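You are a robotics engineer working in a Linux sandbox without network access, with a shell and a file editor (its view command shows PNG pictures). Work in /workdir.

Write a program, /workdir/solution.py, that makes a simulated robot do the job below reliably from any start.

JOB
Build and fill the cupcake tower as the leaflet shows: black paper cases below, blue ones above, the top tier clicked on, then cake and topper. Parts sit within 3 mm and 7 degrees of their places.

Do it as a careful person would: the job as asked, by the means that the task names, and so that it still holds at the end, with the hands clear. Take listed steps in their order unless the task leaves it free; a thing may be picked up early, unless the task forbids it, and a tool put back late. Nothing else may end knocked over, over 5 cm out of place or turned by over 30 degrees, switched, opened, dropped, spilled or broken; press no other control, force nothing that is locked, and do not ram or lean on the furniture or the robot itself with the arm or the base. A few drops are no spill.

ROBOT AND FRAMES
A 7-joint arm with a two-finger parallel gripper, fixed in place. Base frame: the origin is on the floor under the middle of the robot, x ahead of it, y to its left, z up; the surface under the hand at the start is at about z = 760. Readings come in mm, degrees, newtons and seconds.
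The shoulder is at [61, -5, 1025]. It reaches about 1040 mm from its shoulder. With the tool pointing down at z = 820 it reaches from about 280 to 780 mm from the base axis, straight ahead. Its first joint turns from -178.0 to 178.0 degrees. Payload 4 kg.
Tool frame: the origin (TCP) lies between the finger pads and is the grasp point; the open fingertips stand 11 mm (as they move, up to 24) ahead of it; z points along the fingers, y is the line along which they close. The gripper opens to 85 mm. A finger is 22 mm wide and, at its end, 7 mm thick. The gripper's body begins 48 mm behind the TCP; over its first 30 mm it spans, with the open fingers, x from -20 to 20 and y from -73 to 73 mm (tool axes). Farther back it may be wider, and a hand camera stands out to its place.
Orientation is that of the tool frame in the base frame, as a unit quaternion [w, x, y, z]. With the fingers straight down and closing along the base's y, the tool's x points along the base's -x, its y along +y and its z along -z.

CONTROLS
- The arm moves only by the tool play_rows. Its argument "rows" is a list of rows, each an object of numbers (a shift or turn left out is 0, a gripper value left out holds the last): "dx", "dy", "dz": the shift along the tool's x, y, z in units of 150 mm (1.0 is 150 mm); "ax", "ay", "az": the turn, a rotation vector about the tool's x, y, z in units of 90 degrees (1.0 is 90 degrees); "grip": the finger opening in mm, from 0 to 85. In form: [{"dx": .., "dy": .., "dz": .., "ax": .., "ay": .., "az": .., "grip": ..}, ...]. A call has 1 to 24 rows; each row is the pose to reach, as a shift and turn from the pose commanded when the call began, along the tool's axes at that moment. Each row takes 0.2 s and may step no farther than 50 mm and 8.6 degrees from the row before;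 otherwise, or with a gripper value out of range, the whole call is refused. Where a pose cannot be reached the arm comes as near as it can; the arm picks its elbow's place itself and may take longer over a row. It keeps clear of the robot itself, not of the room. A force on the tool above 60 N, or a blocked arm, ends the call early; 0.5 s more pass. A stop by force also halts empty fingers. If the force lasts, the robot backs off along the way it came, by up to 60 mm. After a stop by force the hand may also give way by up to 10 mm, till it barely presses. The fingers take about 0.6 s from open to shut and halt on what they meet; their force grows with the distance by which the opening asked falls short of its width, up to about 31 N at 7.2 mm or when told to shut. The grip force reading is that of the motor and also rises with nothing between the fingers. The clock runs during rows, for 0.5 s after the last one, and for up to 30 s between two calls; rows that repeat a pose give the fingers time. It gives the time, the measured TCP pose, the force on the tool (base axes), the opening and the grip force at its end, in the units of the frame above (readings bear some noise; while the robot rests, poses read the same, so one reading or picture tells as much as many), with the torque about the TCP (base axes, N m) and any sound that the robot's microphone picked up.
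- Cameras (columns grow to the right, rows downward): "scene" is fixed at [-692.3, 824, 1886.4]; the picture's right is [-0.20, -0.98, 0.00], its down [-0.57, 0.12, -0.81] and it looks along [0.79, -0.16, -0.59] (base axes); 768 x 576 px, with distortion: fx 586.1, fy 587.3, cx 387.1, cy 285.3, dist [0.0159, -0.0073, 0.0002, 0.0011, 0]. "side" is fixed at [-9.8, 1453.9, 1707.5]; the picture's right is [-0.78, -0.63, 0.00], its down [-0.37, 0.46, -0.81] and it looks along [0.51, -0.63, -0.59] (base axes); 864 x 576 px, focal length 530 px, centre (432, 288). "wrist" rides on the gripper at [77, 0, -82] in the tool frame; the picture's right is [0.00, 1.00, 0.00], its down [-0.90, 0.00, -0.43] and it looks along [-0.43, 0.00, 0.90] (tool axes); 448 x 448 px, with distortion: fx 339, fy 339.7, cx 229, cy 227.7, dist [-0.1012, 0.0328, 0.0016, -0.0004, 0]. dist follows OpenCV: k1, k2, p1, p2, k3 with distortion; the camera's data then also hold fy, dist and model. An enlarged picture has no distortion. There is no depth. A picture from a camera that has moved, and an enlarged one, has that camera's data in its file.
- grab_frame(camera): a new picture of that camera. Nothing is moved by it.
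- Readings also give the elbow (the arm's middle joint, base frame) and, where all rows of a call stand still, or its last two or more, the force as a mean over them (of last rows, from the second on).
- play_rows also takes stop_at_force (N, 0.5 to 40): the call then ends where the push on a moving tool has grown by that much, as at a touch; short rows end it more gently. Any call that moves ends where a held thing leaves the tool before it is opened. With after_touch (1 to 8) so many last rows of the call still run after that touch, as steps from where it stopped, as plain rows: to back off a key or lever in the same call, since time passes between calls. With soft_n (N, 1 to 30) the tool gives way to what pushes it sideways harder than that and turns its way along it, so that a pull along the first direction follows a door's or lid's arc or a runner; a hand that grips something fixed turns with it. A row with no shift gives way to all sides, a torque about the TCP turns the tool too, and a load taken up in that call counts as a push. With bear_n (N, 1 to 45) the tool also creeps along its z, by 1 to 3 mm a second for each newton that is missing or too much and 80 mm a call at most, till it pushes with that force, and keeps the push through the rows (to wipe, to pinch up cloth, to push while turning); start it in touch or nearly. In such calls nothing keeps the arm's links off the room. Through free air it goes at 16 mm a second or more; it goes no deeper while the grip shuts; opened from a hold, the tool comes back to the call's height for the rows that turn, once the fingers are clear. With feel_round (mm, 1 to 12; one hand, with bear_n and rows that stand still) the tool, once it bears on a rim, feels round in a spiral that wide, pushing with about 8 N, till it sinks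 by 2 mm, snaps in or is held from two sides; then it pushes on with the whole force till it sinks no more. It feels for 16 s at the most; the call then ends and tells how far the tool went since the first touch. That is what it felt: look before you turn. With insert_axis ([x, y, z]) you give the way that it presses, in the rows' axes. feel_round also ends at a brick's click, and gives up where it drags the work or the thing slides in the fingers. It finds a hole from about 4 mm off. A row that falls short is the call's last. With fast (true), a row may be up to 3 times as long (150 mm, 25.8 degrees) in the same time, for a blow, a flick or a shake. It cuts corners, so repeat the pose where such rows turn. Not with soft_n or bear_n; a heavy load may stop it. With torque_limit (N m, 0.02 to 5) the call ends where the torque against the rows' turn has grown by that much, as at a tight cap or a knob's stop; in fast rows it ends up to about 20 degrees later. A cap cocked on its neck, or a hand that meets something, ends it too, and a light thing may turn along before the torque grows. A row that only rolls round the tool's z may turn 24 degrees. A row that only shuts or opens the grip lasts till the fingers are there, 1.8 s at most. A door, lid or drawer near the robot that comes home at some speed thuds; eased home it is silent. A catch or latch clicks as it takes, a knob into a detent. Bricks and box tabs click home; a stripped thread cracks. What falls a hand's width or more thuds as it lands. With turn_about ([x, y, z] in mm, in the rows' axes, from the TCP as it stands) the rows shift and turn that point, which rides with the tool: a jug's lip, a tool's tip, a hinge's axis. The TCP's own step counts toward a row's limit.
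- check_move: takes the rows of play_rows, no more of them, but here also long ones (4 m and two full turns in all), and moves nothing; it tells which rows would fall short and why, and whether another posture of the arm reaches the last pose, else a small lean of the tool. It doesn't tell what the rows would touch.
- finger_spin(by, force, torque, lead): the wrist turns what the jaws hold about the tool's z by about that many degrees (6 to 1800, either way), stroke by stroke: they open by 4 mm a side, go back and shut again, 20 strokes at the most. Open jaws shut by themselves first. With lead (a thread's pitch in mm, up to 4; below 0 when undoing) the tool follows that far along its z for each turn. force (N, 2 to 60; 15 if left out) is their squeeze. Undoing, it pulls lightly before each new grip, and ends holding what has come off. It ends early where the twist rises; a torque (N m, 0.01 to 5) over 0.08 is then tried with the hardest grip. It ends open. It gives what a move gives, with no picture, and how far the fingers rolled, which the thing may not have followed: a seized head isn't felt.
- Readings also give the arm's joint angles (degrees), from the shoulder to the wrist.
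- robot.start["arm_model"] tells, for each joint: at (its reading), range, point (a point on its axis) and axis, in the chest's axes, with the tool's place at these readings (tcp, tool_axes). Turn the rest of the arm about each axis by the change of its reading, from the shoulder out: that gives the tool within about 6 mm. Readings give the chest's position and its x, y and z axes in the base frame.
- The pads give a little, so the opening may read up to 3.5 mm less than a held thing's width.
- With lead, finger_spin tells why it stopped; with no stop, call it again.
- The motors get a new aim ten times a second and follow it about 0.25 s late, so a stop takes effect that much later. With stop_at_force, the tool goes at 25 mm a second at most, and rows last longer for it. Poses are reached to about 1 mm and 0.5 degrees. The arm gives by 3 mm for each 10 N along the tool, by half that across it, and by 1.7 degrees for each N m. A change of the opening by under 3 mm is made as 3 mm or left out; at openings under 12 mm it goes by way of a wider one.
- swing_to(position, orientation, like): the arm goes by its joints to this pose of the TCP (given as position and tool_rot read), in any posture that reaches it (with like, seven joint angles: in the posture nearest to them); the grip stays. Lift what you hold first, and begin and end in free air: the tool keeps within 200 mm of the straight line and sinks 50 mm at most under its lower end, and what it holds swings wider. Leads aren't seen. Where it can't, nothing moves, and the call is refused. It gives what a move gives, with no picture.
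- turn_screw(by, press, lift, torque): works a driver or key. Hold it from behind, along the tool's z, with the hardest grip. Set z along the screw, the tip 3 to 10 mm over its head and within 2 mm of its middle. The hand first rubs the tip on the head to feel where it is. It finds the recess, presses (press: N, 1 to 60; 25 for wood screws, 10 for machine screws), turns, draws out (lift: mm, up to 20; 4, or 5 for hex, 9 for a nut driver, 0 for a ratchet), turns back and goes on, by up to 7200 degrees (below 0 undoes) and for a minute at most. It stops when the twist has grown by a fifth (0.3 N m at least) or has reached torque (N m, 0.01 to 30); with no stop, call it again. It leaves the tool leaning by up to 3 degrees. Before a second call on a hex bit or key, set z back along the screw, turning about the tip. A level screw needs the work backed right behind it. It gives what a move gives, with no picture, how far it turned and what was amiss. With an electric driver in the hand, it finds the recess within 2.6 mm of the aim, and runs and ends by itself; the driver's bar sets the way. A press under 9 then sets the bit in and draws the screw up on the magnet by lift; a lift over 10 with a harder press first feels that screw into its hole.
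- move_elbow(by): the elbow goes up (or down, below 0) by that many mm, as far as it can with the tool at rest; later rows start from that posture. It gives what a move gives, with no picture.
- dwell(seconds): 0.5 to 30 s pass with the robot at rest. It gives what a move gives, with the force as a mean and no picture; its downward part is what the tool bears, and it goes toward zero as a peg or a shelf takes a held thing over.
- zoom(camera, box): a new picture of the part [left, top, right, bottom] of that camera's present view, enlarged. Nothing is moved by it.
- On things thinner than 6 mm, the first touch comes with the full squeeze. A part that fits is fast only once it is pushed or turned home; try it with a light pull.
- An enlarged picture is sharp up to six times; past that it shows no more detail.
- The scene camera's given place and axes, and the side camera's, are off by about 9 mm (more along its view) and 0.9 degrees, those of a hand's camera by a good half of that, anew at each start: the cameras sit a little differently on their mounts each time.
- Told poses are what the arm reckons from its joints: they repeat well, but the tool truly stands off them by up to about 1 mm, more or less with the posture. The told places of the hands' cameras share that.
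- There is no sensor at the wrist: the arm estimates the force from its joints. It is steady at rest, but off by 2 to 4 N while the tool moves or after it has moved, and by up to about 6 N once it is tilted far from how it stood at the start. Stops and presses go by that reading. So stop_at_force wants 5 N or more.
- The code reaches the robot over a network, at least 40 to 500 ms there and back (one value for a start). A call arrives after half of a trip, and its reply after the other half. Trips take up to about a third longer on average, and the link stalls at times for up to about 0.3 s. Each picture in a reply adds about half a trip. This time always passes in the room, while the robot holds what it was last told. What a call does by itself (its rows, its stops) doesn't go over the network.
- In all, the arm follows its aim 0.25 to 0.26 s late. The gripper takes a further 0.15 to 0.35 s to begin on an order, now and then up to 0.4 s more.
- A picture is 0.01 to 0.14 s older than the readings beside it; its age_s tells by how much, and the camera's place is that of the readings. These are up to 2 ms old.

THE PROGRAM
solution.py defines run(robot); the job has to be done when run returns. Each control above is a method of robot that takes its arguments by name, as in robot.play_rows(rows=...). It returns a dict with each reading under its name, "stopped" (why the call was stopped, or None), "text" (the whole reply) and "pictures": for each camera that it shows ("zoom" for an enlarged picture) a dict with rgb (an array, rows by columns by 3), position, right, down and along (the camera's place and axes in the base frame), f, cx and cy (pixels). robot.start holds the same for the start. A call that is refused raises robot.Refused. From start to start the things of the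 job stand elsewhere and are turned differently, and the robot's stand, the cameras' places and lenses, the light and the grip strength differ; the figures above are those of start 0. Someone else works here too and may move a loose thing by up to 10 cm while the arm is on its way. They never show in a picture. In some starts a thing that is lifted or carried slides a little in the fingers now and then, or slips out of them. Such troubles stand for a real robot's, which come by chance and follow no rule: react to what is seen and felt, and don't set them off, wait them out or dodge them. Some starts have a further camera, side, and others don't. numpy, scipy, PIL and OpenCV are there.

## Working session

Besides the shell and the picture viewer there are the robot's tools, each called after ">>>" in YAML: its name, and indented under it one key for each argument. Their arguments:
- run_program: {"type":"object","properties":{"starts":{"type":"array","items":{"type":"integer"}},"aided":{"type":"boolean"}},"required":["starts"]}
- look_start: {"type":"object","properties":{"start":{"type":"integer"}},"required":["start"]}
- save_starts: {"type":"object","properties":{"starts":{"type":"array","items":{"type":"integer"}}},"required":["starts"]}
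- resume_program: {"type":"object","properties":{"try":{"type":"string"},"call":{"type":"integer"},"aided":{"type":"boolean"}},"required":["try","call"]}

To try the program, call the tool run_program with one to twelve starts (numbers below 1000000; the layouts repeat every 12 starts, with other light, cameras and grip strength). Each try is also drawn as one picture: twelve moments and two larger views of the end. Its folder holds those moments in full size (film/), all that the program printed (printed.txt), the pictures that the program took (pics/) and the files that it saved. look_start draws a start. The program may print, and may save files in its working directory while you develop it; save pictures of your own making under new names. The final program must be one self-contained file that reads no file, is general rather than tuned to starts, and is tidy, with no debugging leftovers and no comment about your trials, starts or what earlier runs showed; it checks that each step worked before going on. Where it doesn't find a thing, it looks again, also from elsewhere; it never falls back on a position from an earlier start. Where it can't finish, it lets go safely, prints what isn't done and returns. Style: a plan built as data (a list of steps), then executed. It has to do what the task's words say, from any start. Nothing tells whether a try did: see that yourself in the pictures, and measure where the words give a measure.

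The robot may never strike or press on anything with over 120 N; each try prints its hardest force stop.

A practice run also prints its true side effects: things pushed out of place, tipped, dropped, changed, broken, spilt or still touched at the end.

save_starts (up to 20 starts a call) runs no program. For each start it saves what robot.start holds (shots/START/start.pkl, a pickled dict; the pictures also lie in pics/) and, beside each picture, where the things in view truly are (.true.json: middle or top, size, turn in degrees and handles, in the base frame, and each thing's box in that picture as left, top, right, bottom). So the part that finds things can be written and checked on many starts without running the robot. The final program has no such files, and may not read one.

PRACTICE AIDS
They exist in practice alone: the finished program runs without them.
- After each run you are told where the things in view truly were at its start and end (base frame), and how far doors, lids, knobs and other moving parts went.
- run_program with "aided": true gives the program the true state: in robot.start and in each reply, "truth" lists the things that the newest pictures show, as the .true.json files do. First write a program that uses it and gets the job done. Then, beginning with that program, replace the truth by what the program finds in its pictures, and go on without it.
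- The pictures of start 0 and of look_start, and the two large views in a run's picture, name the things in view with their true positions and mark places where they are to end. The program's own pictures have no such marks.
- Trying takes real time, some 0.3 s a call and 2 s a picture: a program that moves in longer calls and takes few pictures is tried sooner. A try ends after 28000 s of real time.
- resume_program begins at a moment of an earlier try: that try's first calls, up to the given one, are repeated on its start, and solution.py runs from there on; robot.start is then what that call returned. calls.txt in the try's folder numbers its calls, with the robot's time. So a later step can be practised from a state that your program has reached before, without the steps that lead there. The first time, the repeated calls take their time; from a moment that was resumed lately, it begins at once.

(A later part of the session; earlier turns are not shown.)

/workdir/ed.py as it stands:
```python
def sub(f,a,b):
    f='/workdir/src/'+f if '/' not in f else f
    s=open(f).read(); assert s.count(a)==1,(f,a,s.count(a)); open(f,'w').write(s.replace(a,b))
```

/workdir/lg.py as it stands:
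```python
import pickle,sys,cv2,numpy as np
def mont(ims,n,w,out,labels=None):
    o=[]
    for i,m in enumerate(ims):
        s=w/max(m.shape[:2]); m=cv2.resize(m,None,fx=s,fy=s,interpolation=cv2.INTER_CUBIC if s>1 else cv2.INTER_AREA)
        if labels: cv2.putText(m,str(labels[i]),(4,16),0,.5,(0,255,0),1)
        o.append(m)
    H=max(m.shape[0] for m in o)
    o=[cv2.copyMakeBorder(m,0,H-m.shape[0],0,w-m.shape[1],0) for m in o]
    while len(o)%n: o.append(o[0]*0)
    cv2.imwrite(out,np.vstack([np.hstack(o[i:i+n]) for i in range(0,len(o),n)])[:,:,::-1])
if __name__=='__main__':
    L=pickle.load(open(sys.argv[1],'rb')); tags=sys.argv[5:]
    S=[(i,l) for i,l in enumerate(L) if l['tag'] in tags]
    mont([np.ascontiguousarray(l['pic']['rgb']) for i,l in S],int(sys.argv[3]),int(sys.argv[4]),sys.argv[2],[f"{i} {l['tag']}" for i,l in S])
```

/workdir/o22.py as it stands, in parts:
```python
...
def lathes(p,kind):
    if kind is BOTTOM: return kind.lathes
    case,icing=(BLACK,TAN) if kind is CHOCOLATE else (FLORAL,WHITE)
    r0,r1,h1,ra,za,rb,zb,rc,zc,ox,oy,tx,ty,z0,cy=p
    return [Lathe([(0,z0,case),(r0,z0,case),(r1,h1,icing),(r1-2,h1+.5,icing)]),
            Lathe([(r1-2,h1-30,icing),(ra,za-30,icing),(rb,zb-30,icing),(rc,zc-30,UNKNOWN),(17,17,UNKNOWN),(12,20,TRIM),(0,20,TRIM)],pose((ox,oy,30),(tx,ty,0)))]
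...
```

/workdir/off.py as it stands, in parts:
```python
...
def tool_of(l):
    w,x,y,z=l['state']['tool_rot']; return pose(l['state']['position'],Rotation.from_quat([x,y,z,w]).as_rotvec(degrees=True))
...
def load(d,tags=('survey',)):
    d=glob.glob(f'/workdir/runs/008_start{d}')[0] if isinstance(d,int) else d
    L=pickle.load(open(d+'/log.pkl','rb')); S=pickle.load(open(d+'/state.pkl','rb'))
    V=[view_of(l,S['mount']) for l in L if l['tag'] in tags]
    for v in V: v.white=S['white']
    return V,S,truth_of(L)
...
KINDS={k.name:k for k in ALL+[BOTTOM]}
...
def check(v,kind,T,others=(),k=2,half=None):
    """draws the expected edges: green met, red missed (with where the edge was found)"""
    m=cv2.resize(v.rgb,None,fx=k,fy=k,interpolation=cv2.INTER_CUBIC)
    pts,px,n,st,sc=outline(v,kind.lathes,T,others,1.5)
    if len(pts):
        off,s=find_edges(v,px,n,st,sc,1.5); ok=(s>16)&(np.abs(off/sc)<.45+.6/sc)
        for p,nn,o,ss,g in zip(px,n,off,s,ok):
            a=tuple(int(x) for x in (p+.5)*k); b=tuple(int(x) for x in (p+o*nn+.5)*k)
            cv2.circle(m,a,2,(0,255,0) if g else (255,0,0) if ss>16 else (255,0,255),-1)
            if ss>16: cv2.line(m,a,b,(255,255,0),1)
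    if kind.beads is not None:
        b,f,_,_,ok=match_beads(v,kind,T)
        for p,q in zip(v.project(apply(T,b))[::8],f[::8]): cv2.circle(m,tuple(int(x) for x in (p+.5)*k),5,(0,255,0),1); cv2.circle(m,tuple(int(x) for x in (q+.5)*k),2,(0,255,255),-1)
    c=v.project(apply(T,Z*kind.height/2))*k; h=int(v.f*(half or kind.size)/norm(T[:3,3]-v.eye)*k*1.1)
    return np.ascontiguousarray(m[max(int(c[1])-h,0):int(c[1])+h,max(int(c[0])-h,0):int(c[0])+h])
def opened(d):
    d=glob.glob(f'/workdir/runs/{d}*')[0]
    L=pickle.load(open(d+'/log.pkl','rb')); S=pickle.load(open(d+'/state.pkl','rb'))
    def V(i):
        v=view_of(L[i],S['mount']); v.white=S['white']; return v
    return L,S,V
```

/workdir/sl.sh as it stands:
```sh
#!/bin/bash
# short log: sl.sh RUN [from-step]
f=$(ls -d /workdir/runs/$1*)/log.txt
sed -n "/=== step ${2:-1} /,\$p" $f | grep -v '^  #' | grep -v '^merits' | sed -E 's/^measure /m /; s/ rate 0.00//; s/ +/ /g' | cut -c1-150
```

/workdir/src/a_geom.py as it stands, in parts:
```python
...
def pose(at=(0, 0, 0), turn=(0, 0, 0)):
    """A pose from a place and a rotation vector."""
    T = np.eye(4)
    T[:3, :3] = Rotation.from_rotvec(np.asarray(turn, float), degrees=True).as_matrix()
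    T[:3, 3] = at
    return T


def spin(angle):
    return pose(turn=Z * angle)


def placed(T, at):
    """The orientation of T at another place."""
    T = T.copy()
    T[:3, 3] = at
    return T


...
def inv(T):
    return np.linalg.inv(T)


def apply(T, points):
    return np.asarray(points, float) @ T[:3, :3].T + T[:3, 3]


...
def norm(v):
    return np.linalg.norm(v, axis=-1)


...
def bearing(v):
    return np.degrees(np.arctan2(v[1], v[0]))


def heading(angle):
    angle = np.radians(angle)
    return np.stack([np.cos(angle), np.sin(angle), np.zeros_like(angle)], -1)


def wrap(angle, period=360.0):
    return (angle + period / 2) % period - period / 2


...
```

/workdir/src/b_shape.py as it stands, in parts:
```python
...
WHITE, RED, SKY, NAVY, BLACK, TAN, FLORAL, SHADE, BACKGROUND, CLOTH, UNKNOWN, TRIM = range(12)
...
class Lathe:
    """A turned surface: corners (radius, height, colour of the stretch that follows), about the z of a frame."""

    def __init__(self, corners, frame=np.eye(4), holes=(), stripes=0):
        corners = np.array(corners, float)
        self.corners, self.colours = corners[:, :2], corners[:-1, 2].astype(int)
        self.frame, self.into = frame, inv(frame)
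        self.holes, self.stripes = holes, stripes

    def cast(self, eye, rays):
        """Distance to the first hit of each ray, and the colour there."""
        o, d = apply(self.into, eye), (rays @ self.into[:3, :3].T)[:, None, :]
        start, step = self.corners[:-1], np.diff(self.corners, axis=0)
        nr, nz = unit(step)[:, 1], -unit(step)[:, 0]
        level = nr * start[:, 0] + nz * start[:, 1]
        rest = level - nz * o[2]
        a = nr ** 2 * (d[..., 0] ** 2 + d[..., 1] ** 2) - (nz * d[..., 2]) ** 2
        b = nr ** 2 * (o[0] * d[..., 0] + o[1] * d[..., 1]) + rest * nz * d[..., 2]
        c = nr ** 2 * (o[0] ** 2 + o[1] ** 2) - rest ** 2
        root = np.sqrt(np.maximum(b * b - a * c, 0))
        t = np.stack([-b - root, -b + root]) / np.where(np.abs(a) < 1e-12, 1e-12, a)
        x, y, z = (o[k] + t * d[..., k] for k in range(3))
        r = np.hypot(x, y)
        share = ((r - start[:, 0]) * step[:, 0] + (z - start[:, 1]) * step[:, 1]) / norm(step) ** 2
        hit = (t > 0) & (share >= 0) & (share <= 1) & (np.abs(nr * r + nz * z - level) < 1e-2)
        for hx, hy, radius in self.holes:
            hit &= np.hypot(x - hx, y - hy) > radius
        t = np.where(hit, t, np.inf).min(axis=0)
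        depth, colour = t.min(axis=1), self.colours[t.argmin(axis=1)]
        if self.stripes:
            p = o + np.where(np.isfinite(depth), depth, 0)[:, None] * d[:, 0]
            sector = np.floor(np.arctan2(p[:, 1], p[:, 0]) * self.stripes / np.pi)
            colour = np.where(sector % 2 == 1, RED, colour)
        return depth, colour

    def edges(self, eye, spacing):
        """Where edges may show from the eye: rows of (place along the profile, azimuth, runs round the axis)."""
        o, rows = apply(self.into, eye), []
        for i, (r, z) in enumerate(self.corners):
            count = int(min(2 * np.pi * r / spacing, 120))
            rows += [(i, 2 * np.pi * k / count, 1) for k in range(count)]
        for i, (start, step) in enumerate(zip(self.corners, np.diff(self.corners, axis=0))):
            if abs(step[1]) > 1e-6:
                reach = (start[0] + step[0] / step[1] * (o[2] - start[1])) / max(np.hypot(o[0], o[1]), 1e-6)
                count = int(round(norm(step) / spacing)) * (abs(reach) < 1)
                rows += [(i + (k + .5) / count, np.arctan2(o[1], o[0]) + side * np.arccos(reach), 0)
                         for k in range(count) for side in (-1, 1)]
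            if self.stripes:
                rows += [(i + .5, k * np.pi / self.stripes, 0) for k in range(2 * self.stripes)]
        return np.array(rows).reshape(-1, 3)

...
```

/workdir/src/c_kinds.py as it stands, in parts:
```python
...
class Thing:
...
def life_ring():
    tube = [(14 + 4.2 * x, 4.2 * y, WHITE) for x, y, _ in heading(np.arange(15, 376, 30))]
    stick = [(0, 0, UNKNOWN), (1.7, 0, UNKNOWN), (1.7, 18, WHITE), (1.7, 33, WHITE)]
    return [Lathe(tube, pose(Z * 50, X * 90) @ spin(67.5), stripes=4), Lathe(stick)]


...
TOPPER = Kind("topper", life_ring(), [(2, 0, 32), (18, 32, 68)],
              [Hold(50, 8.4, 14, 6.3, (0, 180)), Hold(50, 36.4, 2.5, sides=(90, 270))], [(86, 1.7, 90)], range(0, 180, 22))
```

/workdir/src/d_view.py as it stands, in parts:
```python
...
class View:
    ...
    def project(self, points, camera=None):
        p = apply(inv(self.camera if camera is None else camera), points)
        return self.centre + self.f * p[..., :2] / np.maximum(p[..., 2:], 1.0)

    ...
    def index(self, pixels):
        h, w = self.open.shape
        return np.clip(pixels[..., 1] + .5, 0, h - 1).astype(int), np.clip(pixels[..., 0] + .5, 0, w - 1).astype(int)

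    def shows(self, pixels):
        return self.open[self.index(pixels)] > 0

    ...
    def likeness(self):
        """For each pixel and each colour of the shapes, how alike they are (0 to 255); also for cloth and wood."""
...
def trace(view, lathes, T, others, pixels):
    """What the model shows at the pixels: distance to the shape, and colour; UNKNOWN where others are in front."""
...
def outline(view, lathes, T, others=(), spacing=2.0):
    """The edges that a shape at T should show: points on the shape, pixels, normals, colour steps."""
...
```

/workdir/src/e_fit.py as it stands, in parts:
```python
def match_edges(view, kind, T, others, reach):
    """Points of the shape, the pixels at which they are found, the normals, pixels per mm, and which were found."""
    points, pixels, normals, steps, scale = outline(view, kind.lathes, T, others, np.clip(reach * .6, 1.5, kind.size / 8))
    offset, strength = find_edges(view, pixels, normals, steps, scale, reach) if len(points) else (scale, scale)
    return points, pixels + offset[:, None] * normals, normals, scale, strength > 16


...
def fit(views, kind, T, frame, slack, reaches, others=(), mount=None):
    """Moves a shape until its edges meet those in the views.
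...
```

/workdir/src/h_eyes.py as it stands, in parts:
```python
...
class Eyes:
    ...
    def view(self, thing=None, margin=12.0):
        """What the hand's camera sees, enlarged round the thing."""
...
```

```bash
cd /workdir; ./sl.sh 025 15 | head -60; grep -n "" runs/025*/log.txt | sed -n '/=== step 16/,/TROUBLE/p' | cut -c1-250
```

```text
=== step 15 cake call 564
TROUBLE no cake is to be seen
m top tier [424.1 473.6 944.2] y2.1 t0.2 d [1.2 0.9 0. ] [ 0.1 -0.2 -0. ] met 0.88 rate 0.98
m cake [424.2 473.5 964. ] y-42.9 t1.1 d [ 0.1 -0.1 -0.2] [ 1. -0.5 -0. ] met 0.06 rate 0.66
m cake [423. 472.7 962.5] y-42.9 t0.8 d [-1.1 -0.9 -1.7] [ 0.8 0. -0. ] met 0.08 rate 0.66
m cake [582.2 138.6 769.3] y0.0 t0.1 d [0.3 0.4 0. ] [0. 0.1 0. ] met 0.99 rate 1.00
load 0 cake [-0.2 1.1 29.8] y-89.5 t179.6 d [-0.5 1. -0.3] [-0.4 -0. 0.6] met 0.92
m top tier [424.3 473.6 944.2] y2.1 t0.2 d [0.2 0. 0.1] [-0. 0. -0.] met 0.93 rate 0.89
short -0.1937464227323744
load 0 cake [ 0.1 0.5 29.9] y-89.4 t179.2 d [ 0.3 -0.5 0.1] [-0. 0.7 0.1] met 0.99
m cake [424.1 473.1 964.5] y2.1 t0.2 d [-0.2 -0.5 0.2] [0.2 0. 0. ] met 0.99 rate 1.01
judge [-0.2 -0.5 0.2] turn 0.2
=== step 16 topper call 615
m topper [653.7 95.7 770.5] y133.7 t3.4 d [ 0.9 -0.7 -0.4] [-1.1 -0.9 0.5] met 0.68 rate 0.90
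m topper [653.7 96. 770.3] y134.0 t3.2 d [-0. 0.3 -0.2] [-0.5 -0.1 0.3] met 0.85 rate 0.89
load 0 topper [ 0.8 0.3 61.3] y179.7 t179.4 d [0.5 0. 0.4] [ 0. 0.6 -0.2] met 0.29
load 0 topper [ 2.8 0.2 61.5] y179.5 t176.9 d [2.5 0. 0.7] [ 0. 3.2 -0.4] met 0.58
load 20 topper [13.5 0.3 59.6] y-179.8 t165.9 d [13.2 0.1 -1.3] [-0.1 14.1 0.3] met 0.46
load -20 topper [-15.6 0.3 60.5] y179.5 t163.7 d [-15.9 0.1 -0.3] [ -0.1 -16.2 -0.4] met 0.00
load 40 topper [37.6 0.7 43. ] y-179.5 t137.9 d [ 37.3 0.4 -17.8] [-0.2 42.1 0.6] met 0.48
load -40 topper [-35.5 0.2 50.4] y179.9 t139.7 d [-35.8 -0. -10.5] [ 0. -40.3 0. ] met 0.00
load 60 topper [48.3 0.4 32. ] y-180.0 t120.1 d [ 48. 0.2 -28.9] [-0.1 59.9 0.2] met nan
load -60 topper [-47.9 0.2 35. ] y179.9 t119.4 d [-48.1 -0. -25.8] [ 0. -60.5 0. ] met 0.00
m cake [423.9 473.3 964.5] y2.1 t0.0 d [-0.4 -0.4 0.3] [-0. -0. -0.] met 0.98 rate 0.97
short -0.29259613390399863
load 0 topper [ 2.9 0.2 60.7] y179.6 t176.6 d [ 0.1 -0. -0.8] [-0. 0.3 0.1] met 0.47
load 0 topper [ 4.6 0.2 59.9] y179.6 t175.5 d [ 1.8 -0. -1.6] [0. 1.3 0. ] met 0.42
load 20 topper [18.4 0.6 57.3] y-179.8 t159.9 d [15.6 0.3 -4.3] [-0.2 17. 0.7] met 0.32
load -20 topper [-15.1 0.3 58.2] y179.4 t166.2 d [-17.9 0. -3.3] [ -0. -16.9 -0.1] met nan
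load 40 topper [38. 0. 42.8] y179.1 t136.2 d [ 35.2 -0.2 -18.7] [ 0.1 40.6 -0.3] met nan
load -40 topper [-33.7 0.2 52.7] y179.5 t143.1 d [-36.5 -0. -8.8] [ 0. -40. 0.] met 0.00
load 60 topper [49.9 0.3 28.6] y179.1 t117.6 d [ 47.1 0.1 -33. ] [-0. 59.3 0. ] met 0.69
load 0 topper [49.9 0.5 29.2] y179.3 t117.8 d [0. 0.2 0.6] [ 0. -0.2 0.1] met 0.69
load 0 topper [49.9 0.7 29.3] y179.6 t118.1 d [0. 0.4 0.7] [ 0.1 -0.5 0.3] met 0.69
m cake [424.5 472.5 964.5] y2.1 t0.0 d [ 0.6 -0.8 -0. ] [0. 0. 0.] met 0.98 rate 0.99
short -1.656696316579314
load 0 topper [49.9 0.5 29.2] y179.3 t117.7 d [0. 0. 0.] [-0. 0.1 0. ] met 0.64
load 0 topper [49.9 0.5 29.3] y179.3 t117.6 d [-0. 0.1 0.1] [-0. 0.3 0.1] met 0.69
load 20 topper [55.5 0.5 12. ] y177.4 t97.1 d [ 5.6 0. -17.2] [ 0. 20.7 0. ] met 0.54
load -20 topper [37.8 0.8 42.5] y-179.9 t137.6 d [-12.1 0.4 13.3] [ 0.1 -19.8 0.5] met 0.73
load 40 topper [53.8 0.5 -8.6] y1.6 t77.8 d [ 3.9 0. -37.8] [ 0. 40. 0.] met nan
load -40 topper [21.5 0.7 54.3] y-179.9 t158.0 d [-28.4 0.2 25.1] [ 0.2 -40.2 0.5] met 0.50
load 60 topper [ 45.9 0.5 -26.1] y0.6 t57.8 d [ -4. 0. -55.3] [ 0. 60. -0.] met nan
load -60 topper [ 5.7 0.4 59.9] y179.8 t175.0 d [-44.2 -0. 30.7] [ 0.1 -57.2 0.2] met 0.60
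m topper [424.5 472.3 987.5] y136.0 t0.3 d [-0. -0.1 -1. ] [ 0.1 -0.3 -1. ] met 0.18 rate 0.14
m topper [425.9 472.9 981.9] y136.0 t4.6 d [ 1.3 0.4 -6.6] [ 4.4 1.3 -1.1] met 0.12 rate 0.20
TROUBLE the topper didn't stay in its place
m cake [424.1 473.2 964.9] y2.1 t0.0 d [-0.4 0.8 0.4] [0. 0. 0.] met 0.99 rate 0.92
m topper [424. 472.6 989.3] y-43.9 t1.0 d [-0.1 -0.6 0.5] [-0.3 -0.9 -1. ] met 0.12 rate 0.12
m topper [428.6 477.2 993. ] y-47.6 t2.1 d [4.5 4. 4.1] [ 1.9 -0.9 -4.7] met 0.14 rate 0.12
m topper [389.1 425.4 788.9] y127.6 t1.0 d [-0.5 -0.4 0.3] [-0.6 0.5 -1. ] met 0.13 rate 0.50
m topper [390.9 425.2 792.9] y126.9 t1.8 d [ 1.3 -0.6 4.3] [-1. 1.1 -1.6] met 0.15 rate 0.46
TROUBLE the topper can't be reached
m cake [424. 473.3 964.8] y2.1 t0.0 d [-0.1 0.1 -0.1] [-0. 0. 0.] met 0.99 rate 0.94
m topper [423.8 472.4 989.5] y-44.2 t1.0 d [-0.2 -0.9 0.7] [-1. 0.1 -1.3] met 0.08 rate 0.12
m topper [429. 478.7 992.6] y-50.6 t2.9 d [4.9 5.4 3.8] [ 2.8 -0.5 -7.7] met 0.16 rate 0.12
TROUBLE no topper is to be seen
m cake [424.2 473.1 965. ] y2.1 t0.0 d [ 0.1 -0.2 0.2] [-0. 0. 0.] met 0.99 rate 0.92
m topper [425.5 474.1 988.4] y-43.8 t2.1 d [ 1.4 1. -0.6] [ 1.1 -1.8 -0.9] met 0.10 rate 0.12
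m topper [425. 477.5 996.1] y-46.7 t1.0 d [0.8 4.4 7.1] [ 0.6 0.8 -3.8] met 0.18 rate 0.13
65:=== step 16 topper call 615
66:merits [35.4]
67:  #616 play 22   1559.5 [547.9, 209.4, 978.2] j [24, 30, -12, 82, 23, 65, 74] F [-0.2, -1.4, 0.5] o 67.1 0.0  
68:  #617 play 5   1561.5 [572.9, 151.5, 949.9] j [16, 30, -16, 89, 31, 57, 99] F [-0.9, 0.5, -0.6] o 67.1 0.0  
69:  #618 pic 18 after [168, 164, 288, 284]
70:  #619 play 22   1567.6 [583.1, 88.2, 950.8] j [16, 26, 8, 94, -3, 47, 11] F [-1.9, -0.8, 0.0] o 67.1 0.0  
71:  #620 play 22   1572.9 [593.2, 24.5, 950.4] j [13, 30, 30, 92, -36, 58, -78] F [-1.3, -1.6, 0.6] o 67.1 0.0  
72:  #621 play 3   1574.5 [595.0, 15.9, 950.4] j [13, 31, 34, 90, -40, 62, -91] F [-0.9, -0.5, 0.5] o 67.1 0.2  
73:  #622 pic 19 after [169, 164, 287, 282]
74:measure topper [653.7  95.7 770.5] y133.7 t3.4 d [ 0.9 -0.7 -0.4] [-1.1 -0.9  0.5] met 0.68 rate 0.90
75:  #623 play 4 g=28.4  1577.6 [595.0, 16.1, 950.4] j [13, 31, 34, 90, -40, 62, -91] F [-1.0, -0.6, 0.5] o 28.1 0.0  ['mean force: [-0.97, -0.56, 0.38]']
76:  #624 play 15   1581.6 [647.1, 90.8, 905.0] j [18, 44, 20, 70, -17, 66, -43] F [-2.2, -0.4, 0.1] o 28.1 0.1  
77:  #625 pic 20 hover [143, 124, 309, 290]
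78:measure topper [653.7  96.  770.3] y134.0 t3.2 d [-0.   0.3 -0.2] [-0.5 -0.1  0.3] met 0.85 rate 0.89
79:  #626 play 2   1583.8 [648.0, 93.6, 885.5] j [19, 45, 20, 72, -17, 63, -43] F [-2.6, -0.5, 0.6] o 28.1 0.0  
80:  #627 play 5  {'stop_at_force': 7} 1586.9 [649.6, 94.4, 830.0] j [18, 49, 19, 75, -18, 56, -42] F [-1.2, 0.1, 0.2] o 28.1 0.0  
81:  #628 play 4 g=6.3  1589.1 [650.3, 94.9, 831.0] j [18, 49, 19, 74, -18, 56, -42] F [-1.2, -0.1, -0.3] o 8.2 5.7  ['mean force: [-1.22, -0.09, -0.23]']
82:  #629 play 4   1590.8 [650.2, 94.3, 858.7] j [19, 47, 20, 73, -18, 60, -43] F [-1.1, -0.7, -0.1] o 8.2 5.4  
83:  #630 play 12   1594.2 [651.0, 94.6, 1094.0] j [16, 40, 21, 40, -15, 98, -48] F [-1.8, -0.8, -1.4] o 8.2 5.2  
84:  #631 play 22   1599.6 [434.2, 457.8, 1094.9] j [57, 42, 19, 36, -13, 103, -89] F [-1.2, -1.5, 0.7] o 8.2 5.5  
85:  #632 play 1   1600.7 [424.0, 474.2, 1094.8] j [57, 44, 19, 32, -14, 105, -90] F [0.2, -1.8, -0.5] o 8.2 5.6  
86:  #633 pic 21 load [89, 137, 365, 413]
87:load 0 topper [ 0.8  0.3 61.3] y179.7 t179.4 d [0.5 0.  0.4] [ 0.   0.6 -0.2] met 0.29 rate 0.00
88:load 0 topper [ 2.8  0.2 61.5] y179.5 t176.9 d [2.5 0.  0.7] [ 0.   3.2 -0.4] met 0.58 rate 0.00
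89:load 20 topper [13.5  0.3 59.6] y-179.8 t165.9 d [13.2  0.1 -1.3] [-0.1 14.1  0.3] met 0.46 rate 0.00
90:load -20 topper [-15.6   0.3  60.5] y179.5 t163.7 d [-15.9   0.1  -0.3] [ -0.1 -16.2  -0.4] met 0.00 rate 0.00
91:load 40 topper [37.6  0.7 43. ] y-179.5 t137.9 d [ 37.3   0.4 -17.8] [-0.2 42.1  0.6] met 0.48 rate 0.00
92:load -40 topper [-35.5   0.2  50.4] y179.9 t139.7 d [-35.8  -0.  -10.5] [  0.  -40.3   0. ] met 0.00 rate 0.00
93:load 60 topper [48.3  0.4 32. ] y-180.0 t120.1 d [ 48.    0.2 -28.9] [-0.1 59.9  0.2] met nan rate 0.00
94:load -60 topper [-47.9   0.2  35. ] y179.9 t119.4 d [-48.1  -0.  -25.8] [  0.  -60.5   0. ] met 0.00 rate 0.00
95:  #634 pic 22 base [0, 0, 448, 448]
96:measure cake [423.9 473.3 964.5] y2.1 t0.0 d [-0.4 -0.4  0.3] [-0. -0. -0.] met 0.98 rate 0.97
97:  #635 play 2  {'stop_at_force': 8} 1605.5 [424.1, 472.4, 1075.0] j [57, 42, 18, 40, -15, 99, -89] F [-0.4, -1.4, -1.6] o 8.2 6.0  
98:  #636 play 3  {'stop_at_force': 6} 1607.8 [424.5, 473.0, 1049.8] j [57, 42, 18, 45, -15, 94, -88] F [0.0, -1.6, 1.9] o 8.2 5.5 stopped in row 3: the force on the tool changed by as much as was asked; the commanded pose now lies on the row's line,
99:short -0.29259613390399863
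100:  #637 pic 23 load [89, 135, 365, 411]
101:load 0 topper [ 2.9  0.2 60.7] y179.6 t176.6 d [ 0.1 -0.  -0.8] [-0.   0.3  0.1] met 0.47 rate 0.00
102:load 0 topper [ 4.6  0.2 59.9] y179.6 t175.5 d [ 1.8 -0.  -1.6] [0.  1.3 0. ] met 0.42 rate 0.00
103:load 20 topper [18.4  0.6 57.3] y-179.8 t159.9 d [15.6  0.3 -4.3] [-0.2 17.   0.7] met 0.32 rate 0.00
104:load -20 topper [-15.1   0.3  58.2] y179.4 t166.2 d [-17.9   0.   -3.3] [ -0.  -16.9  -0.1] met nan rate 0.00
105:load 40 topper [38.   0.  42.8] y179.1 t136.2 d [ 35.2  -0.2 -18.7] [ 0.1 40.6 -0.3] met nan rate 0.00
106:load -40 topper [-33.7   0.2  52.7] y179.5 t143.1 d [-36.5  -0.   -8.8] [  0. -40.   0.] met 0.00 rate 0.00
107:load 60 topper [49.9  0.3 28.6] y179.1 t117.6 d [ 47.1   0.1 -33. ] [-0.  59.3  0. ] met 0.69 rate 0.00
108:  #638 play 3   1610.8 [424.3, 473.2, 1090.9] j [56, 43, 17, 35, -15, 103, -90] F [-1.1, -2.0, 0.0] o 8.2 5.6  
109:  #639 play 8   1613.4 [426.2, 472.0, 1091.4] j [24, 50, -5, 51, -56, 100, -71] F [-1.8, -0.8, 1.6] o 8.2 5.2  
110:  #640 pic 24 load [65, 88, 391, 414]
111:load 0 topper [49.9  0.5 29.2] y179.3 t117.8 d [0.  0.2 0.6] [ 0.  -0.2  0.1] met 0.69 rate 0.00
112:load 0 topper [49.9  0.7 29.3] y179.6 t118.1 d [0.  0.4 0.7] [ 0.1 -0.5  0.3] met 0.69 rate 0.00
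113:  #641 pic 25 base [0, 0, 448, 448]
114:measure cake [424.5 472.5 964.5] y2.1 t0.0 d [ 0.6 -0.8 -0. ] [0. 0. 0.] met 0.98 rate 0.99
115:  #642 play 2  {'stop_at_force': 8} 1617.0 [426.6, 470.2, 1070.0] j [24, 51, -5, 53, -55, 99, -69] F [-2.5, -1.4, 1.0] o 8.2 5.8  
116:  #643 play 3  {'stop_at_force': 6} 1619.0 [426.5, 470.6, 1044.6] j [24, 52, -5, 55, -54, 97, -66] F [-2.0, -1.7, 0.0] o 8.2 5.0  
117:short -1.656696316579314
118:  #644 pic 26 load [65, 87, 391, 413]
119:load 0 topper [49.9  0.5 29.2] y179.3 t117.7 d [0. 0. 0.] [-0.   0.1  0. ] met 0.64 rate 0.00
120:load 0 topper [49.9  0.5 29.3] y179.3 t117.6 d [-0.   0.1  0.1] [-0.   0.3  0.1] met 0.69 rate 0.00
121:load 20 topper [55.5  0.5 12. ] y177.4 t97.1 d [  5.6   0.  -17.2] [ 0.  20.7  0. ] met 0.54 rate 0.00
122:load -20 topper [37.8  0.8 42.5] y-179.9 t137.6 d [-12.1   0.4  13.3] [  0.1 -19.8   0.5] met 0.73 rate 0.00
123:load 40 topper [53.8  0.5 -8.6] y1.6 t77.8 d [  3.9   0.  -37.8] [ 0. 40.  0.] met nan rate 0.00
124:load -40 topper [21.5  0.7 54.3] y-179.9 t158.0 d [-28.4   0.2  25.1] [  0.2 -40.2   0.5] met 0.50 rate 0.00
125:load 60 topper [ 45.9   0.5 -26.1] y0.6 t57.8 d [ -4.    0.  -55.3] [ 0. 60. -0.] met nan rate 0.00
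126:load -60 topper [ 5.7  0.4 59.9] y179.8 t175.0 d [-44.2  -0.   30.7] [  0.1 -57.2   0.2] met 0.60 rate 0.00
127:  #645 play 4 g=20.4  1622.8 [426.4, 470.5, 1044.8] j [24, 52, -5, 55, -54, 97, -66] F [-2.0, -1.7, 0.1] o 20.3 0.0  ['mean force: [-2.05, -1.73, 0.11]', 'heard: thud']
128:  #646 play 7   1625.1 [474.3, 424.9, 1079.8] j [20, 55, -5, 42, -54, 107, -71] F [-1.3, -0.5, 0.5] o 20.3 0.0  
129:  #647 pic 27 after [135, 92, 319, 276]
130:  #648 play 22   1631.2 [407.9, 441.2, 1120.0] j [31, 32, -12, 57, -22, 88, 22] F [-1.3, -1.5, 0.6] o 20.3 0.0  
131:  #649 play 22   1636.5 [340.6, 457.0, 1160.9] j [50, 24, -25, 58, 22, 89, 97] F [-1.0, -1.1, 0.3] o 20.3 0.1  
132:  #650 play 4   1638.3 [328.9, 460.6, 1167.4] j [55, 26, -27, 57, 30, 93, 112] F [-0.7, -2.2, -0.6] o 20.3 0.1  
133:  #651 play 4 g=85.0  1641.3 [328.7, 460.5, 1168.3] j [55, 26, -27, 57, 30, 93, 112] F [-1.2, -2.1, -0.4] o 85.0 0.0  ['mean force: [-1.19, -2.03, -0.4]']
134:  #652 pic 28 after [167, 162, 287, 282]
135:measure topper [424.5 472.3 987.5] y136.0 t0.3 d [-0.  -0.1 -1. ] [ 0.1 -0.3 -1. ] met 0.18 rate 0.14
136:measure topper [425.9 472.9 981.9] y136.0 t4.6 d [ 1.3  0.4 -6.6] [ 4.4  1.3 -1.1] met 0.12 rate 0.20
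137:TROUBLE the topper didn't stay in its place
```

```bash
cd /workdir; cat > o33.py <<'EOF'
from off import *
L,S,V=opened('025')
mont([V(i).rgb for i in (19,20,21,22,23,24)],3,420,'v/a.png')
EOF
python3 o33.py
```

```text
(no output)
```

View /workdir/v/a.png

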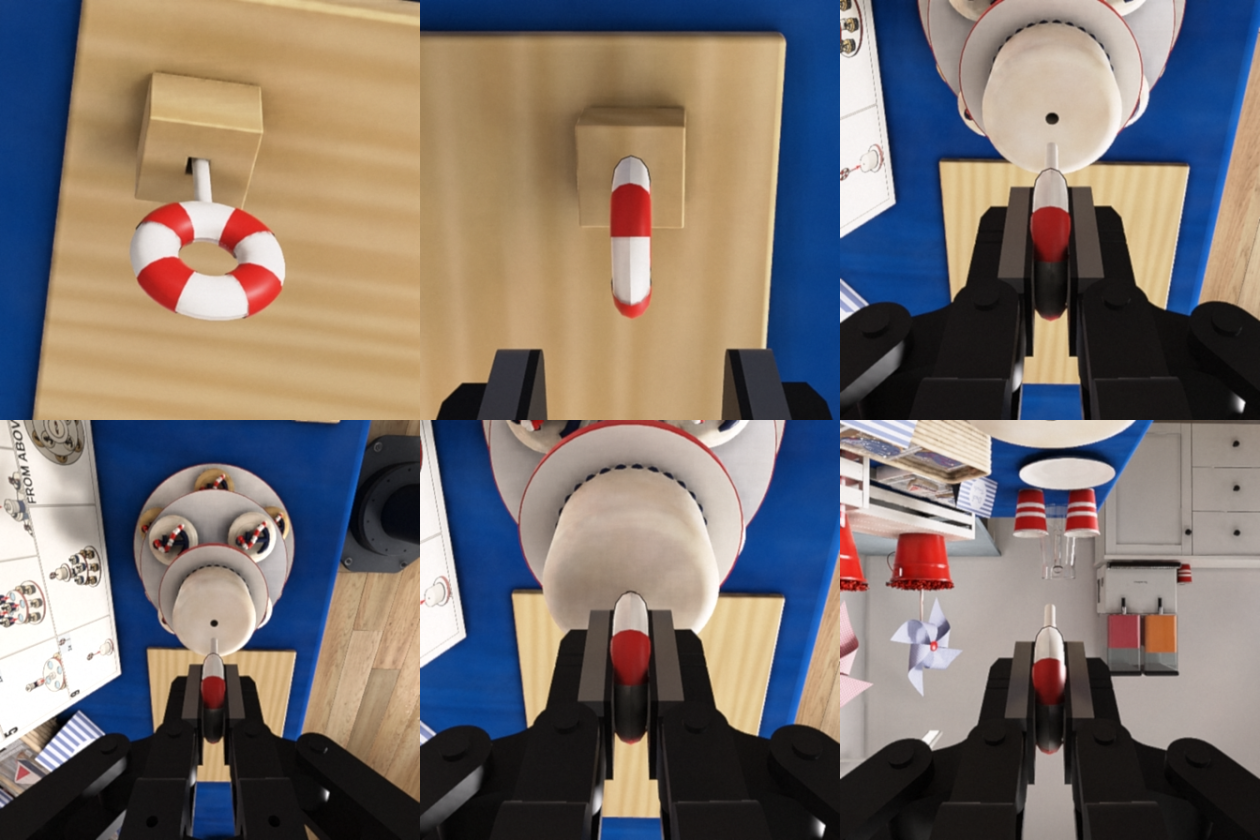

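```bash
cd /workdir
cat > o33.py <<'EOF'
from off import *
np.set_printoptions(suppress=True,linewidth=200,precision=2)
L,S,V=opened('025'); sn=pickle.load(open('runs/025_start36/snaps.pkl','rb'))
th=[Thing(KINDS[n],T,s) for n,T,s in sn[16]['things'] if s]
ims=[]
for i in (21,24):
    tl=tool_of(L[i]); v=V(i)
    h=pose([.3,.3,60.9],X*180)@spin(180)
    T,met,_=fit([v],TOPPER,tl@h,tl@pose(Z*5),[4, .5, 8, 1, 10, 4], (13, 8, 4, 2, 1),th); G=inv(tl)@T; print(met,G[:3,3],apply(G,Z*50))
    ims+=[check(v,TOPPER,tl@h,th,k=3,half=26),check(v,TOPPER,T,th,k=3,half=26)]
mont(ims,4,330,'v/a.png')
EOF
python3 o33.py; cat fake.py | head -50
```

```text
nan [-1.7   0.31 61.69] [-0.04  0.32 11.72]
0.5333333333333333 [ 3.23  0.32 61.33] [ 0.03  0.37 11.43]
# offline planning test: a robot that follows rows exactly, eyes that always agree
from off import *
import off
class Fake:
    Refused=KeyError
    def __init__(s,start): s.start=start; s.n=0; s.rows=0; s.state=dict(start); s.arm=None
    def play_rows(s,rows,**kw):
        s.n+=1; s.rows+=len(rows); r=rows[-1]; a=s.arm
        Ts=[a.command@pose(np.array([r['dx'],r['dy'],r['dz']])*150,np.array([r['ax'],r['ay'],r['az']])*90) for r in rows]
        for A,B in zip([a.pose]+Ts,Ts): assert norm(A[:3,3]-B[:3,3])<50 and norm(turn_of(inv(A)@B))<8.6,(norm(turn_of(inv(A)@B)))
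        sp,tw,be,ro=a.posture([a.pose]+Ts); ro=np.unwrap(ro,period=360); ro-=360*np.round((ro[0]-s.state['joint angles'][6])/360)
        x,y,z,w=Rotation.from_matrix(Ts[-1][:3,:3]).as_quat(); o=r.get('grip',s.state['opening'])
        if 'grip' in r and s.b.hand.hold and o<s.b.hand.hold.width: o=s.b.hand.hold.width
        s.state=dict(position=Ts[-1][:3,3].tolist(),tool_rot=[w,x,y,z],opening=o,grip_force=5,stopped=None,text='click',**{'joint angles':[0,0,0,0,tw[-1],be[-1],ro[-1]]}); return s.state
    def __getattr__(s,k): return lambda **kw:s.state
def setup(st):
    S=pickle.load(open(f'runs/008_start{st}/found.pkl','rb')); start=pickle.load(open(f'shots/{st%12}/start.pkl','rb'))
    f=Fake(start); plan=make_plan(); b=Builder(f,plan); f.arm=b.arm; f.b=b
    b.room.table,b.room.cloth,b.room.level=S['table'],S['cloth'],S['table'][2,3]
    b.room.things=[Thing(KINDS[n],T) for n,T in S['things']]; plan[0].thing=b.room.things[0]; plan[0].thing.seated=True
    b.eyes.view=lambda *a,**k:type('V',(),dict(eye=(b.arm.pose@LENS)[:3,3])); b.eyes.measure=lambda *a,**k:True; b.hand.look_at_load=lambda *a:[]
    return f,plan,b
if __name__=='__main__':
  for st in map(int,sys.argv[1:]):
    f,plan,b=setup(st); t0=time.time(); o=[]
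    pk=b.hand.pick
    def spy(thing,seats,joint):
        t=tilt_of(thing.pose); pk(thing,seats,joint); o.append(('[park t%d>%d]'%(t,tilt_of(seats[0])) if joint is TABLE else '[t%d]'%t if t>9 else '')+'%d'%(180-tilt_of(b.arm.load.pose)))
    b.hand.pick=spy
    for step in plan[1:]:
        try: b.judge(step,b.put(step,True),1); assert step.thing
        except Trouble as e:
            o.append(str(e)); b.arm.load=None; t=Thing(step.kind,b.seats(step)[0],True); step.thing=t; b.room.things.append(t)
    print(st,f.n,f.rows,'%.0fs'%(time.time()-t0),' '.join(o),flush=True)
```

View /workdir/v/a.png

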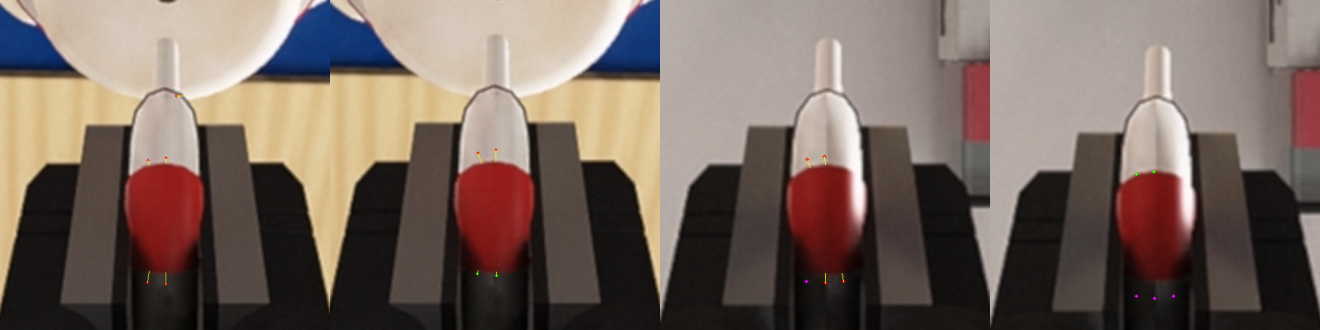

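```bash
cd /workdir; cat > o34.py <<'EOF'
from off import *
np.set_printoptions(suppress=True,linewidth=200,precision=2)
L,S,V=opened('025'); sn=pickle.load(open('runs/025_start36/snaps.pkl','rb'))
T=[T for n,T,s in sn[16]['things'] if n=='topper'][0]
vs=[V(i) for i in (18,19,20)]
T,met,_=fit(vs,TOPPER,T,placed(T,apply(T,Z*50)),[3,3,3,4,4,4],(5,2.5,1.2,1)); print(met,T[:3,3],T[:3,2],apply(T,Z*50))
mont([check(v,TOPPER,T,k=3,half=30) for v in vs],3,440,'v/a.png')
for v in vs[:2]:
    a=np.arange(0,360,1.); 
    o=apply(inv(T),v.eye); s=np.sign(o[1])
    p=14*np.c_[np.sin(np.radians(a)),0*a,np.cos(np.radians(a))]+[0,4*s,50]
    r=v.likeness[(*v.index(v.project(apply(T,p))),RED)]>128
    print(a[r!=np.roll(r,1)], r[0])
EOF
python3 o34.py
```

```text
0.675609756097561 [653.35  95.49 770.38] [-0.04 -0.02  1.  ] [651.36  94.26 820.33]
[ 27.  69. 128. 176. 212. 242. 280. 332.] False
[ 29.  68. 118. 157. 208. 248. 298. 337.] False
```

View /workdir/v/a.png

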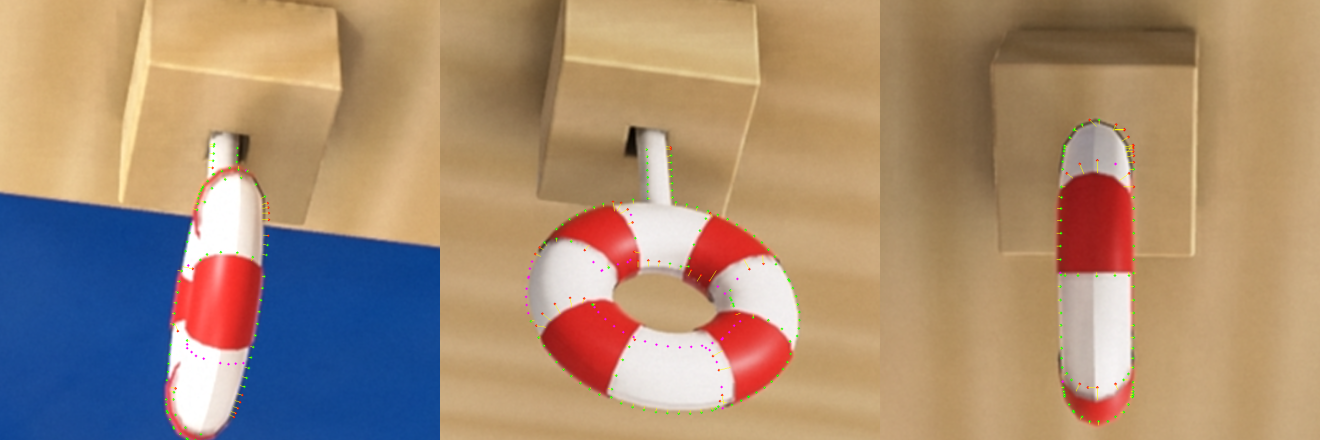

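```bash
cd /workdir; cat > /tmp/e.py <<'EOF'
from ed import sub
s='src/b_shape.py'
sub(s,'holes=(), stripes=0):','holes=(), stripes=0.0):')
sub(s,'''about the z of a frame."""
''','''about the z of a frame.

    holes: (x, y, radius) of what is cut out. stripes: the width in degrees of four red stripes.
    """
''')
sub(s,'''            sector = np.floor(np.arctan2(p[:, 1], p[:, 0]) * self.stripes / np.pi)
            colour = np.where(sector % 2 == 1, RED, colour)''','''            colour = np.where(np.abs(wrap(bearing(p.T), 90)) < self.stripes / 2, RED, colour)''')
sub(s,'''[(i + .5, k * np.pi / self.stripes, 0) for k in range(2 * self.stripes)]''','''[(i + .5, np.radians(90 * k + side * self.stripes / 2), 0) for k in range(4) for side in (-1, 1)]''')
sub('src/c_kinds.py','''    tube = [(14 + 4.2 * x, 4.2 * y, WHITE) for x, y, _ in heading(np.arange(15, 376, 30))]''','''    tube = [(14 + 4.05 * x, 4.05 * y, WHITE) for x, y, _ in heading(np.arange(10, 371, 20))]''')
sub('src/c_kinds.py','spin(67.5), stripes=4)','spin(45), stripes=40)')
EOF
python3 /tmp/e.py; python3 o34.py
```

```text
0.8095238095238095 [653.76  94.55 770.48] [-0.05 -0.    1.  ] [651.22  94.36 820.42]
[ 26.  67. 118. 174. 211. 240. 279. 327.] False
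[ 27.  67. 117. 156. 207. 245. 295. 335.] False
```

View /workdir/v/a.png

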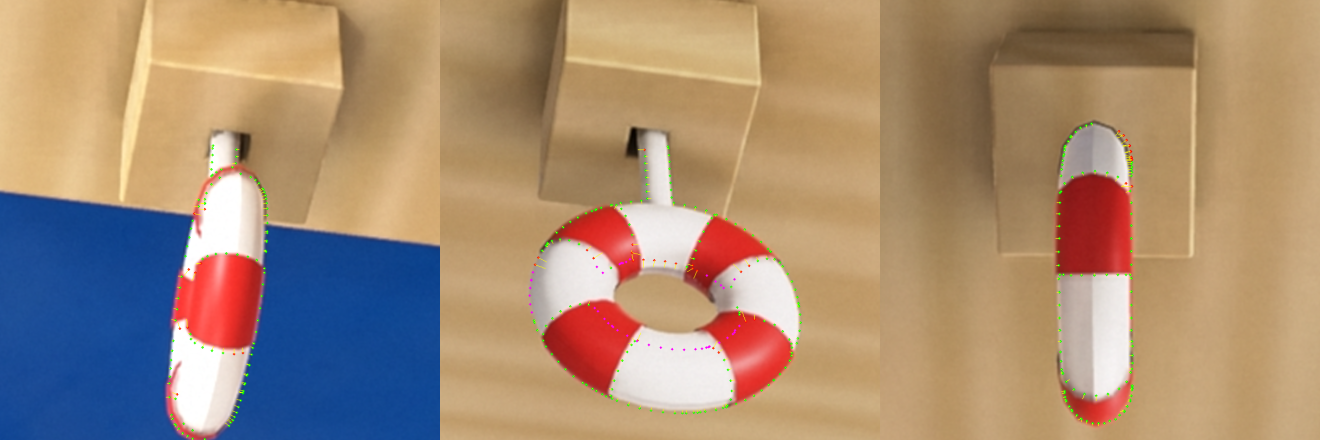

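```bash
cd /workdir; cat >> o34.py <<'EOF'
v=vs[1]; pts,px,n,st,sc=outline(v,TOPPER.lathes,T,(),1.5)
q=apply(TOPPER.lathes[0].into,pts); r=np.hypot(q[:,0],q[:,1]); k=(r>11)&(r<16)&(pts[:,2]>34)
print(Counter(zip(r[k].round(1),q[k,2].round(1))))
i=np.flatnonzero(k)[3]
print([trace(v,TOPPER.lathes,T,(),px[i:i+1]+g*sc[i]*n[i])[:2] for g in (-.8,-.06,.06,.8)])
EOF
python3 o34.py | tail -2
```

```text
Counter({(np.float64(11.4), np.float64(3.1)): 11, (np.float64(11.4), np.float64(-3.1)): 10, (np.float64(12.0), np.float64(-3.5)): 8, (np.float64(13.3), np.float64(-3.9)): 8, (np.float64(14.7), np.float64(-3.9)): 8, (np.float64(16.0), np.float64(-3.5)): 8})
[(array([inf]), array([8])), (array([inf]), array([8])), (array([283.71]), array([0])), (array([281.52]), array([0]))]
```

```bash
cd /workdir; cat > o35.py <<'EOF'
from off import *
np.set_printoptions(suppress=True,linewidth=200,precision=2)
L,S,V=opened('025'); sn=pickle.load(open('runs/025_start36/snaps.pkl','rb'))
T0=[T for n,T,s in sn[16]['things'] if n=='topper'][0]
vs=[V(i) for i in (18,19,20)]
for ri,ro,h in [(8,18,4.05),(8.5,18,4.05),(9,18,4.05),(8.5,18,4.3),(8.5,18,3.8),(8.5,17.7,4.05),(8.5,18.3,4.05)]:
    tube=[((ri+ro)/2+(ro-ri)/2*x,h*y,WHITE) for x,y,_ in heading(np.arange(10,371,20))]
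    TOPPER.lathes[0]=Lathe(tube, pose(Z * 50, X * 90) @ spin(45), stripes=40)
    T,met,_=fit(vs,TOPPER,T0,placed(T0,apply(T0,Z*50)),[3,3,3,4,4,4],(5,2.5,1.2,1)); print(ri,ro,h,'%.3f'%met,T[:3,3],T[:3,2],apply(T,Z*50))
EOF
python3 o35.py
```

```text
8 18 4.05 0.848 [653.62  94.41 770.39] [-0.05 -0.    1.  ] [651.21  94.39 820.33]
8.5 18 4.05 0.824 [653.66  94.45 770.49] [-0.05 -0.    1.  ] [651.2   94.38 820.43]
9 18 4.05 0.824 [653.92  94.85 770.45] [-0.05 -0.01  1.  ] [651.22  94.43 820.38]
8.5 18 4.3 0.802 [653.83  94.74 770.45] [-0.05 -0.01  1.  ] [651.2   94.37 820.38]
8.5 18 3.8 0.786 [653.56  94.29 770.47] [-0.05  0.    1.  ] [651.18  94.37 820.41]
8.5 17.7 4.05 0.787 [653.53  94.39 770.4 ] [-0.05  0.    1.  ] [651.2   94.43 820.35]
8.5 18.3 4.05 0.808 [654.02  94.82 770.4 ] [-0.05 -0.01  1.  ] [651.27  94.33 820.32]
```

```bash
cd /workdir; export OMP_NUM_THREADS=1 OPENBLAS_NUM_THREADS=1; cat > /tmp/e.py <<'EOF'
from ed import sub
sub('src/c_kinds.py','(14 + 4.05 * x, 4.05 * y, WHITE)','(13 + 5 * x, 4.05 * y, WHITE)')
sub('src/c_kinds.py','''[(0, 0, UNKNOWN), (1.7, 0, UNKNOWN), (1.7, 18, WHITE), (1.7, 33, WHITE)]''','''[(0, 0, WHITE), (1.7, 0, WHITE), (1.7, 5, UNKNOWN), (1.7, 18, WHITE), (1.7, 33, WHITE)]     # partly in a stand''')
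sub('src/e_fit.py','''    points, pixels, normals, steps, scale = outline(view, kind.lathes, T, others, np.clip(reach * .6, 1.5, kind.size / 8))''',
'''    spacing = np.clip(reach * .6, 2.5 * norm(T[:3, 3] - view.eye) / view.f, kind.size / 8)
    points, pixels, normals, steps, scale = outline(view, kind.lathes, T, others, spacing)''')
sub('./off.py','outline(v,kind.lathes,T,others,1.5)','outline(v,kind.lathes,T,others,max(.6,2.5*norm(T[:3,3]-v.eye)/v.f))')
EOF
python3 /tmp/e.py
cat > o33.py <<'EOF'
from off import *
np.set_printoptions(suppress=True,linewidth=200,precision=2)
L,S,V=opened('025'); sn=pickle.load(open('runs/025_start36/snaps.pkl','rb'))
th=[Thing(KINDS[n],T,s) for n,T,s in sn[16]['things'] if s]
T0=[T for n,T,s in sn[16]['things'] if n=='topper'][0]
T0,met,_=fit([V(i) for i in (18,19,20)],TOPPER,T0,placed(T0,apply(T0,Z*50)),[3,3,3,4,4,4],(5,2.5,1.2,1)); 
tl=placed(tool_of(L[20]),[650.3,94.9,831.0]); h=inv(tl)@T0; print(met,h[:3,3],apply(h,Z*50))
h=pose([h[0,3],0,h[2,3]])@pose(turn=Y*np.degrees(np.arctan2(-h[0,2],-h[2,2])))@pose(turn=X*180)@spin(180)
ims=[]
for i in (21,23,24):
    tl=tool_of(L[i]); v=V(i)
    for sl,re in (([.8, .4, 2.5, .7, 2.5, 1.5], (4, 2, 1, 1)),([4, .5, 8, 1, 10, 4], (13, 8, 4, 2, 1))):
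        T,met,_=fit([v],TOPPER,tl@h,tl@pose(Z*5),sl,re,th); G=inv(tl)@T; print(i,met,G[:3,3],apply(G,Z*50),len(match_edges(v,TOPPER,T,th,1)[0]))
    ims+=[check(v,TOPPER,tl@h,th,k=3,half=26)]
mont(ims,3,400,'v/a.png')
EOF
python3 o33.py
```

```text
0.7874285714285715 [ 1.85  1.37 60.67] [ 0.85  0.28 10.69]
21 0.7142857142857143 [ 1.46  0.02 60.7 ] [ 0.81  0.03 10.7 ] 21
21 0.64 [-0.45  0.02 61.45] [-0.03  0.03 11.45] 25
23 0.8095238095238095 [ 1.51 -0.   59.82] [ 0.71 -0.01  9.82] 21
23 0.7931034482758621 [ 0.76  0.02 60.09] [ 0.42  0.01 10.1 ] 24
24 0.7368421052631579 [ 1.73  0.08 60.43] [ 0.79  0.12 10.44] 19
24 0.7391304347826086 [ 0.09  0.03 61.05] [ 0.05  0.09 11.05] 24
```

View /workdir/v/a.png

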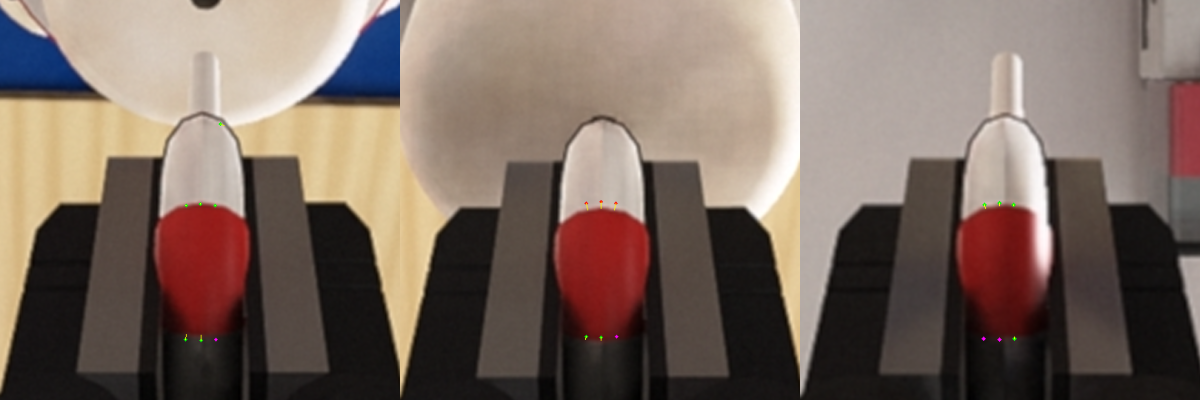

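```bash
cd /workdir; cat > o36.py <<'EOF'
from off import *
L,S,V=opened('025'); p=np.array([313,580,776.]); ims=[]
for i in range(28,len(L)):
    if L[i]['tag']!='survey': continue
    v=V(i); c=v.project(p)
    if v.shows(c) and norm(v.eye-p)<480 and min(c)>60:
        x,y=c.astype(int); ims.append(np.ascontiguousarray(v.rgb[y-60:y+60,x-60:x+60])); print(i,end=' ')
    if len(ims)==6: break
mont(ims,6,220,'v/a.png')
EOF
python3 o36.py
```

```text
34 39 42 47 56 61 
```

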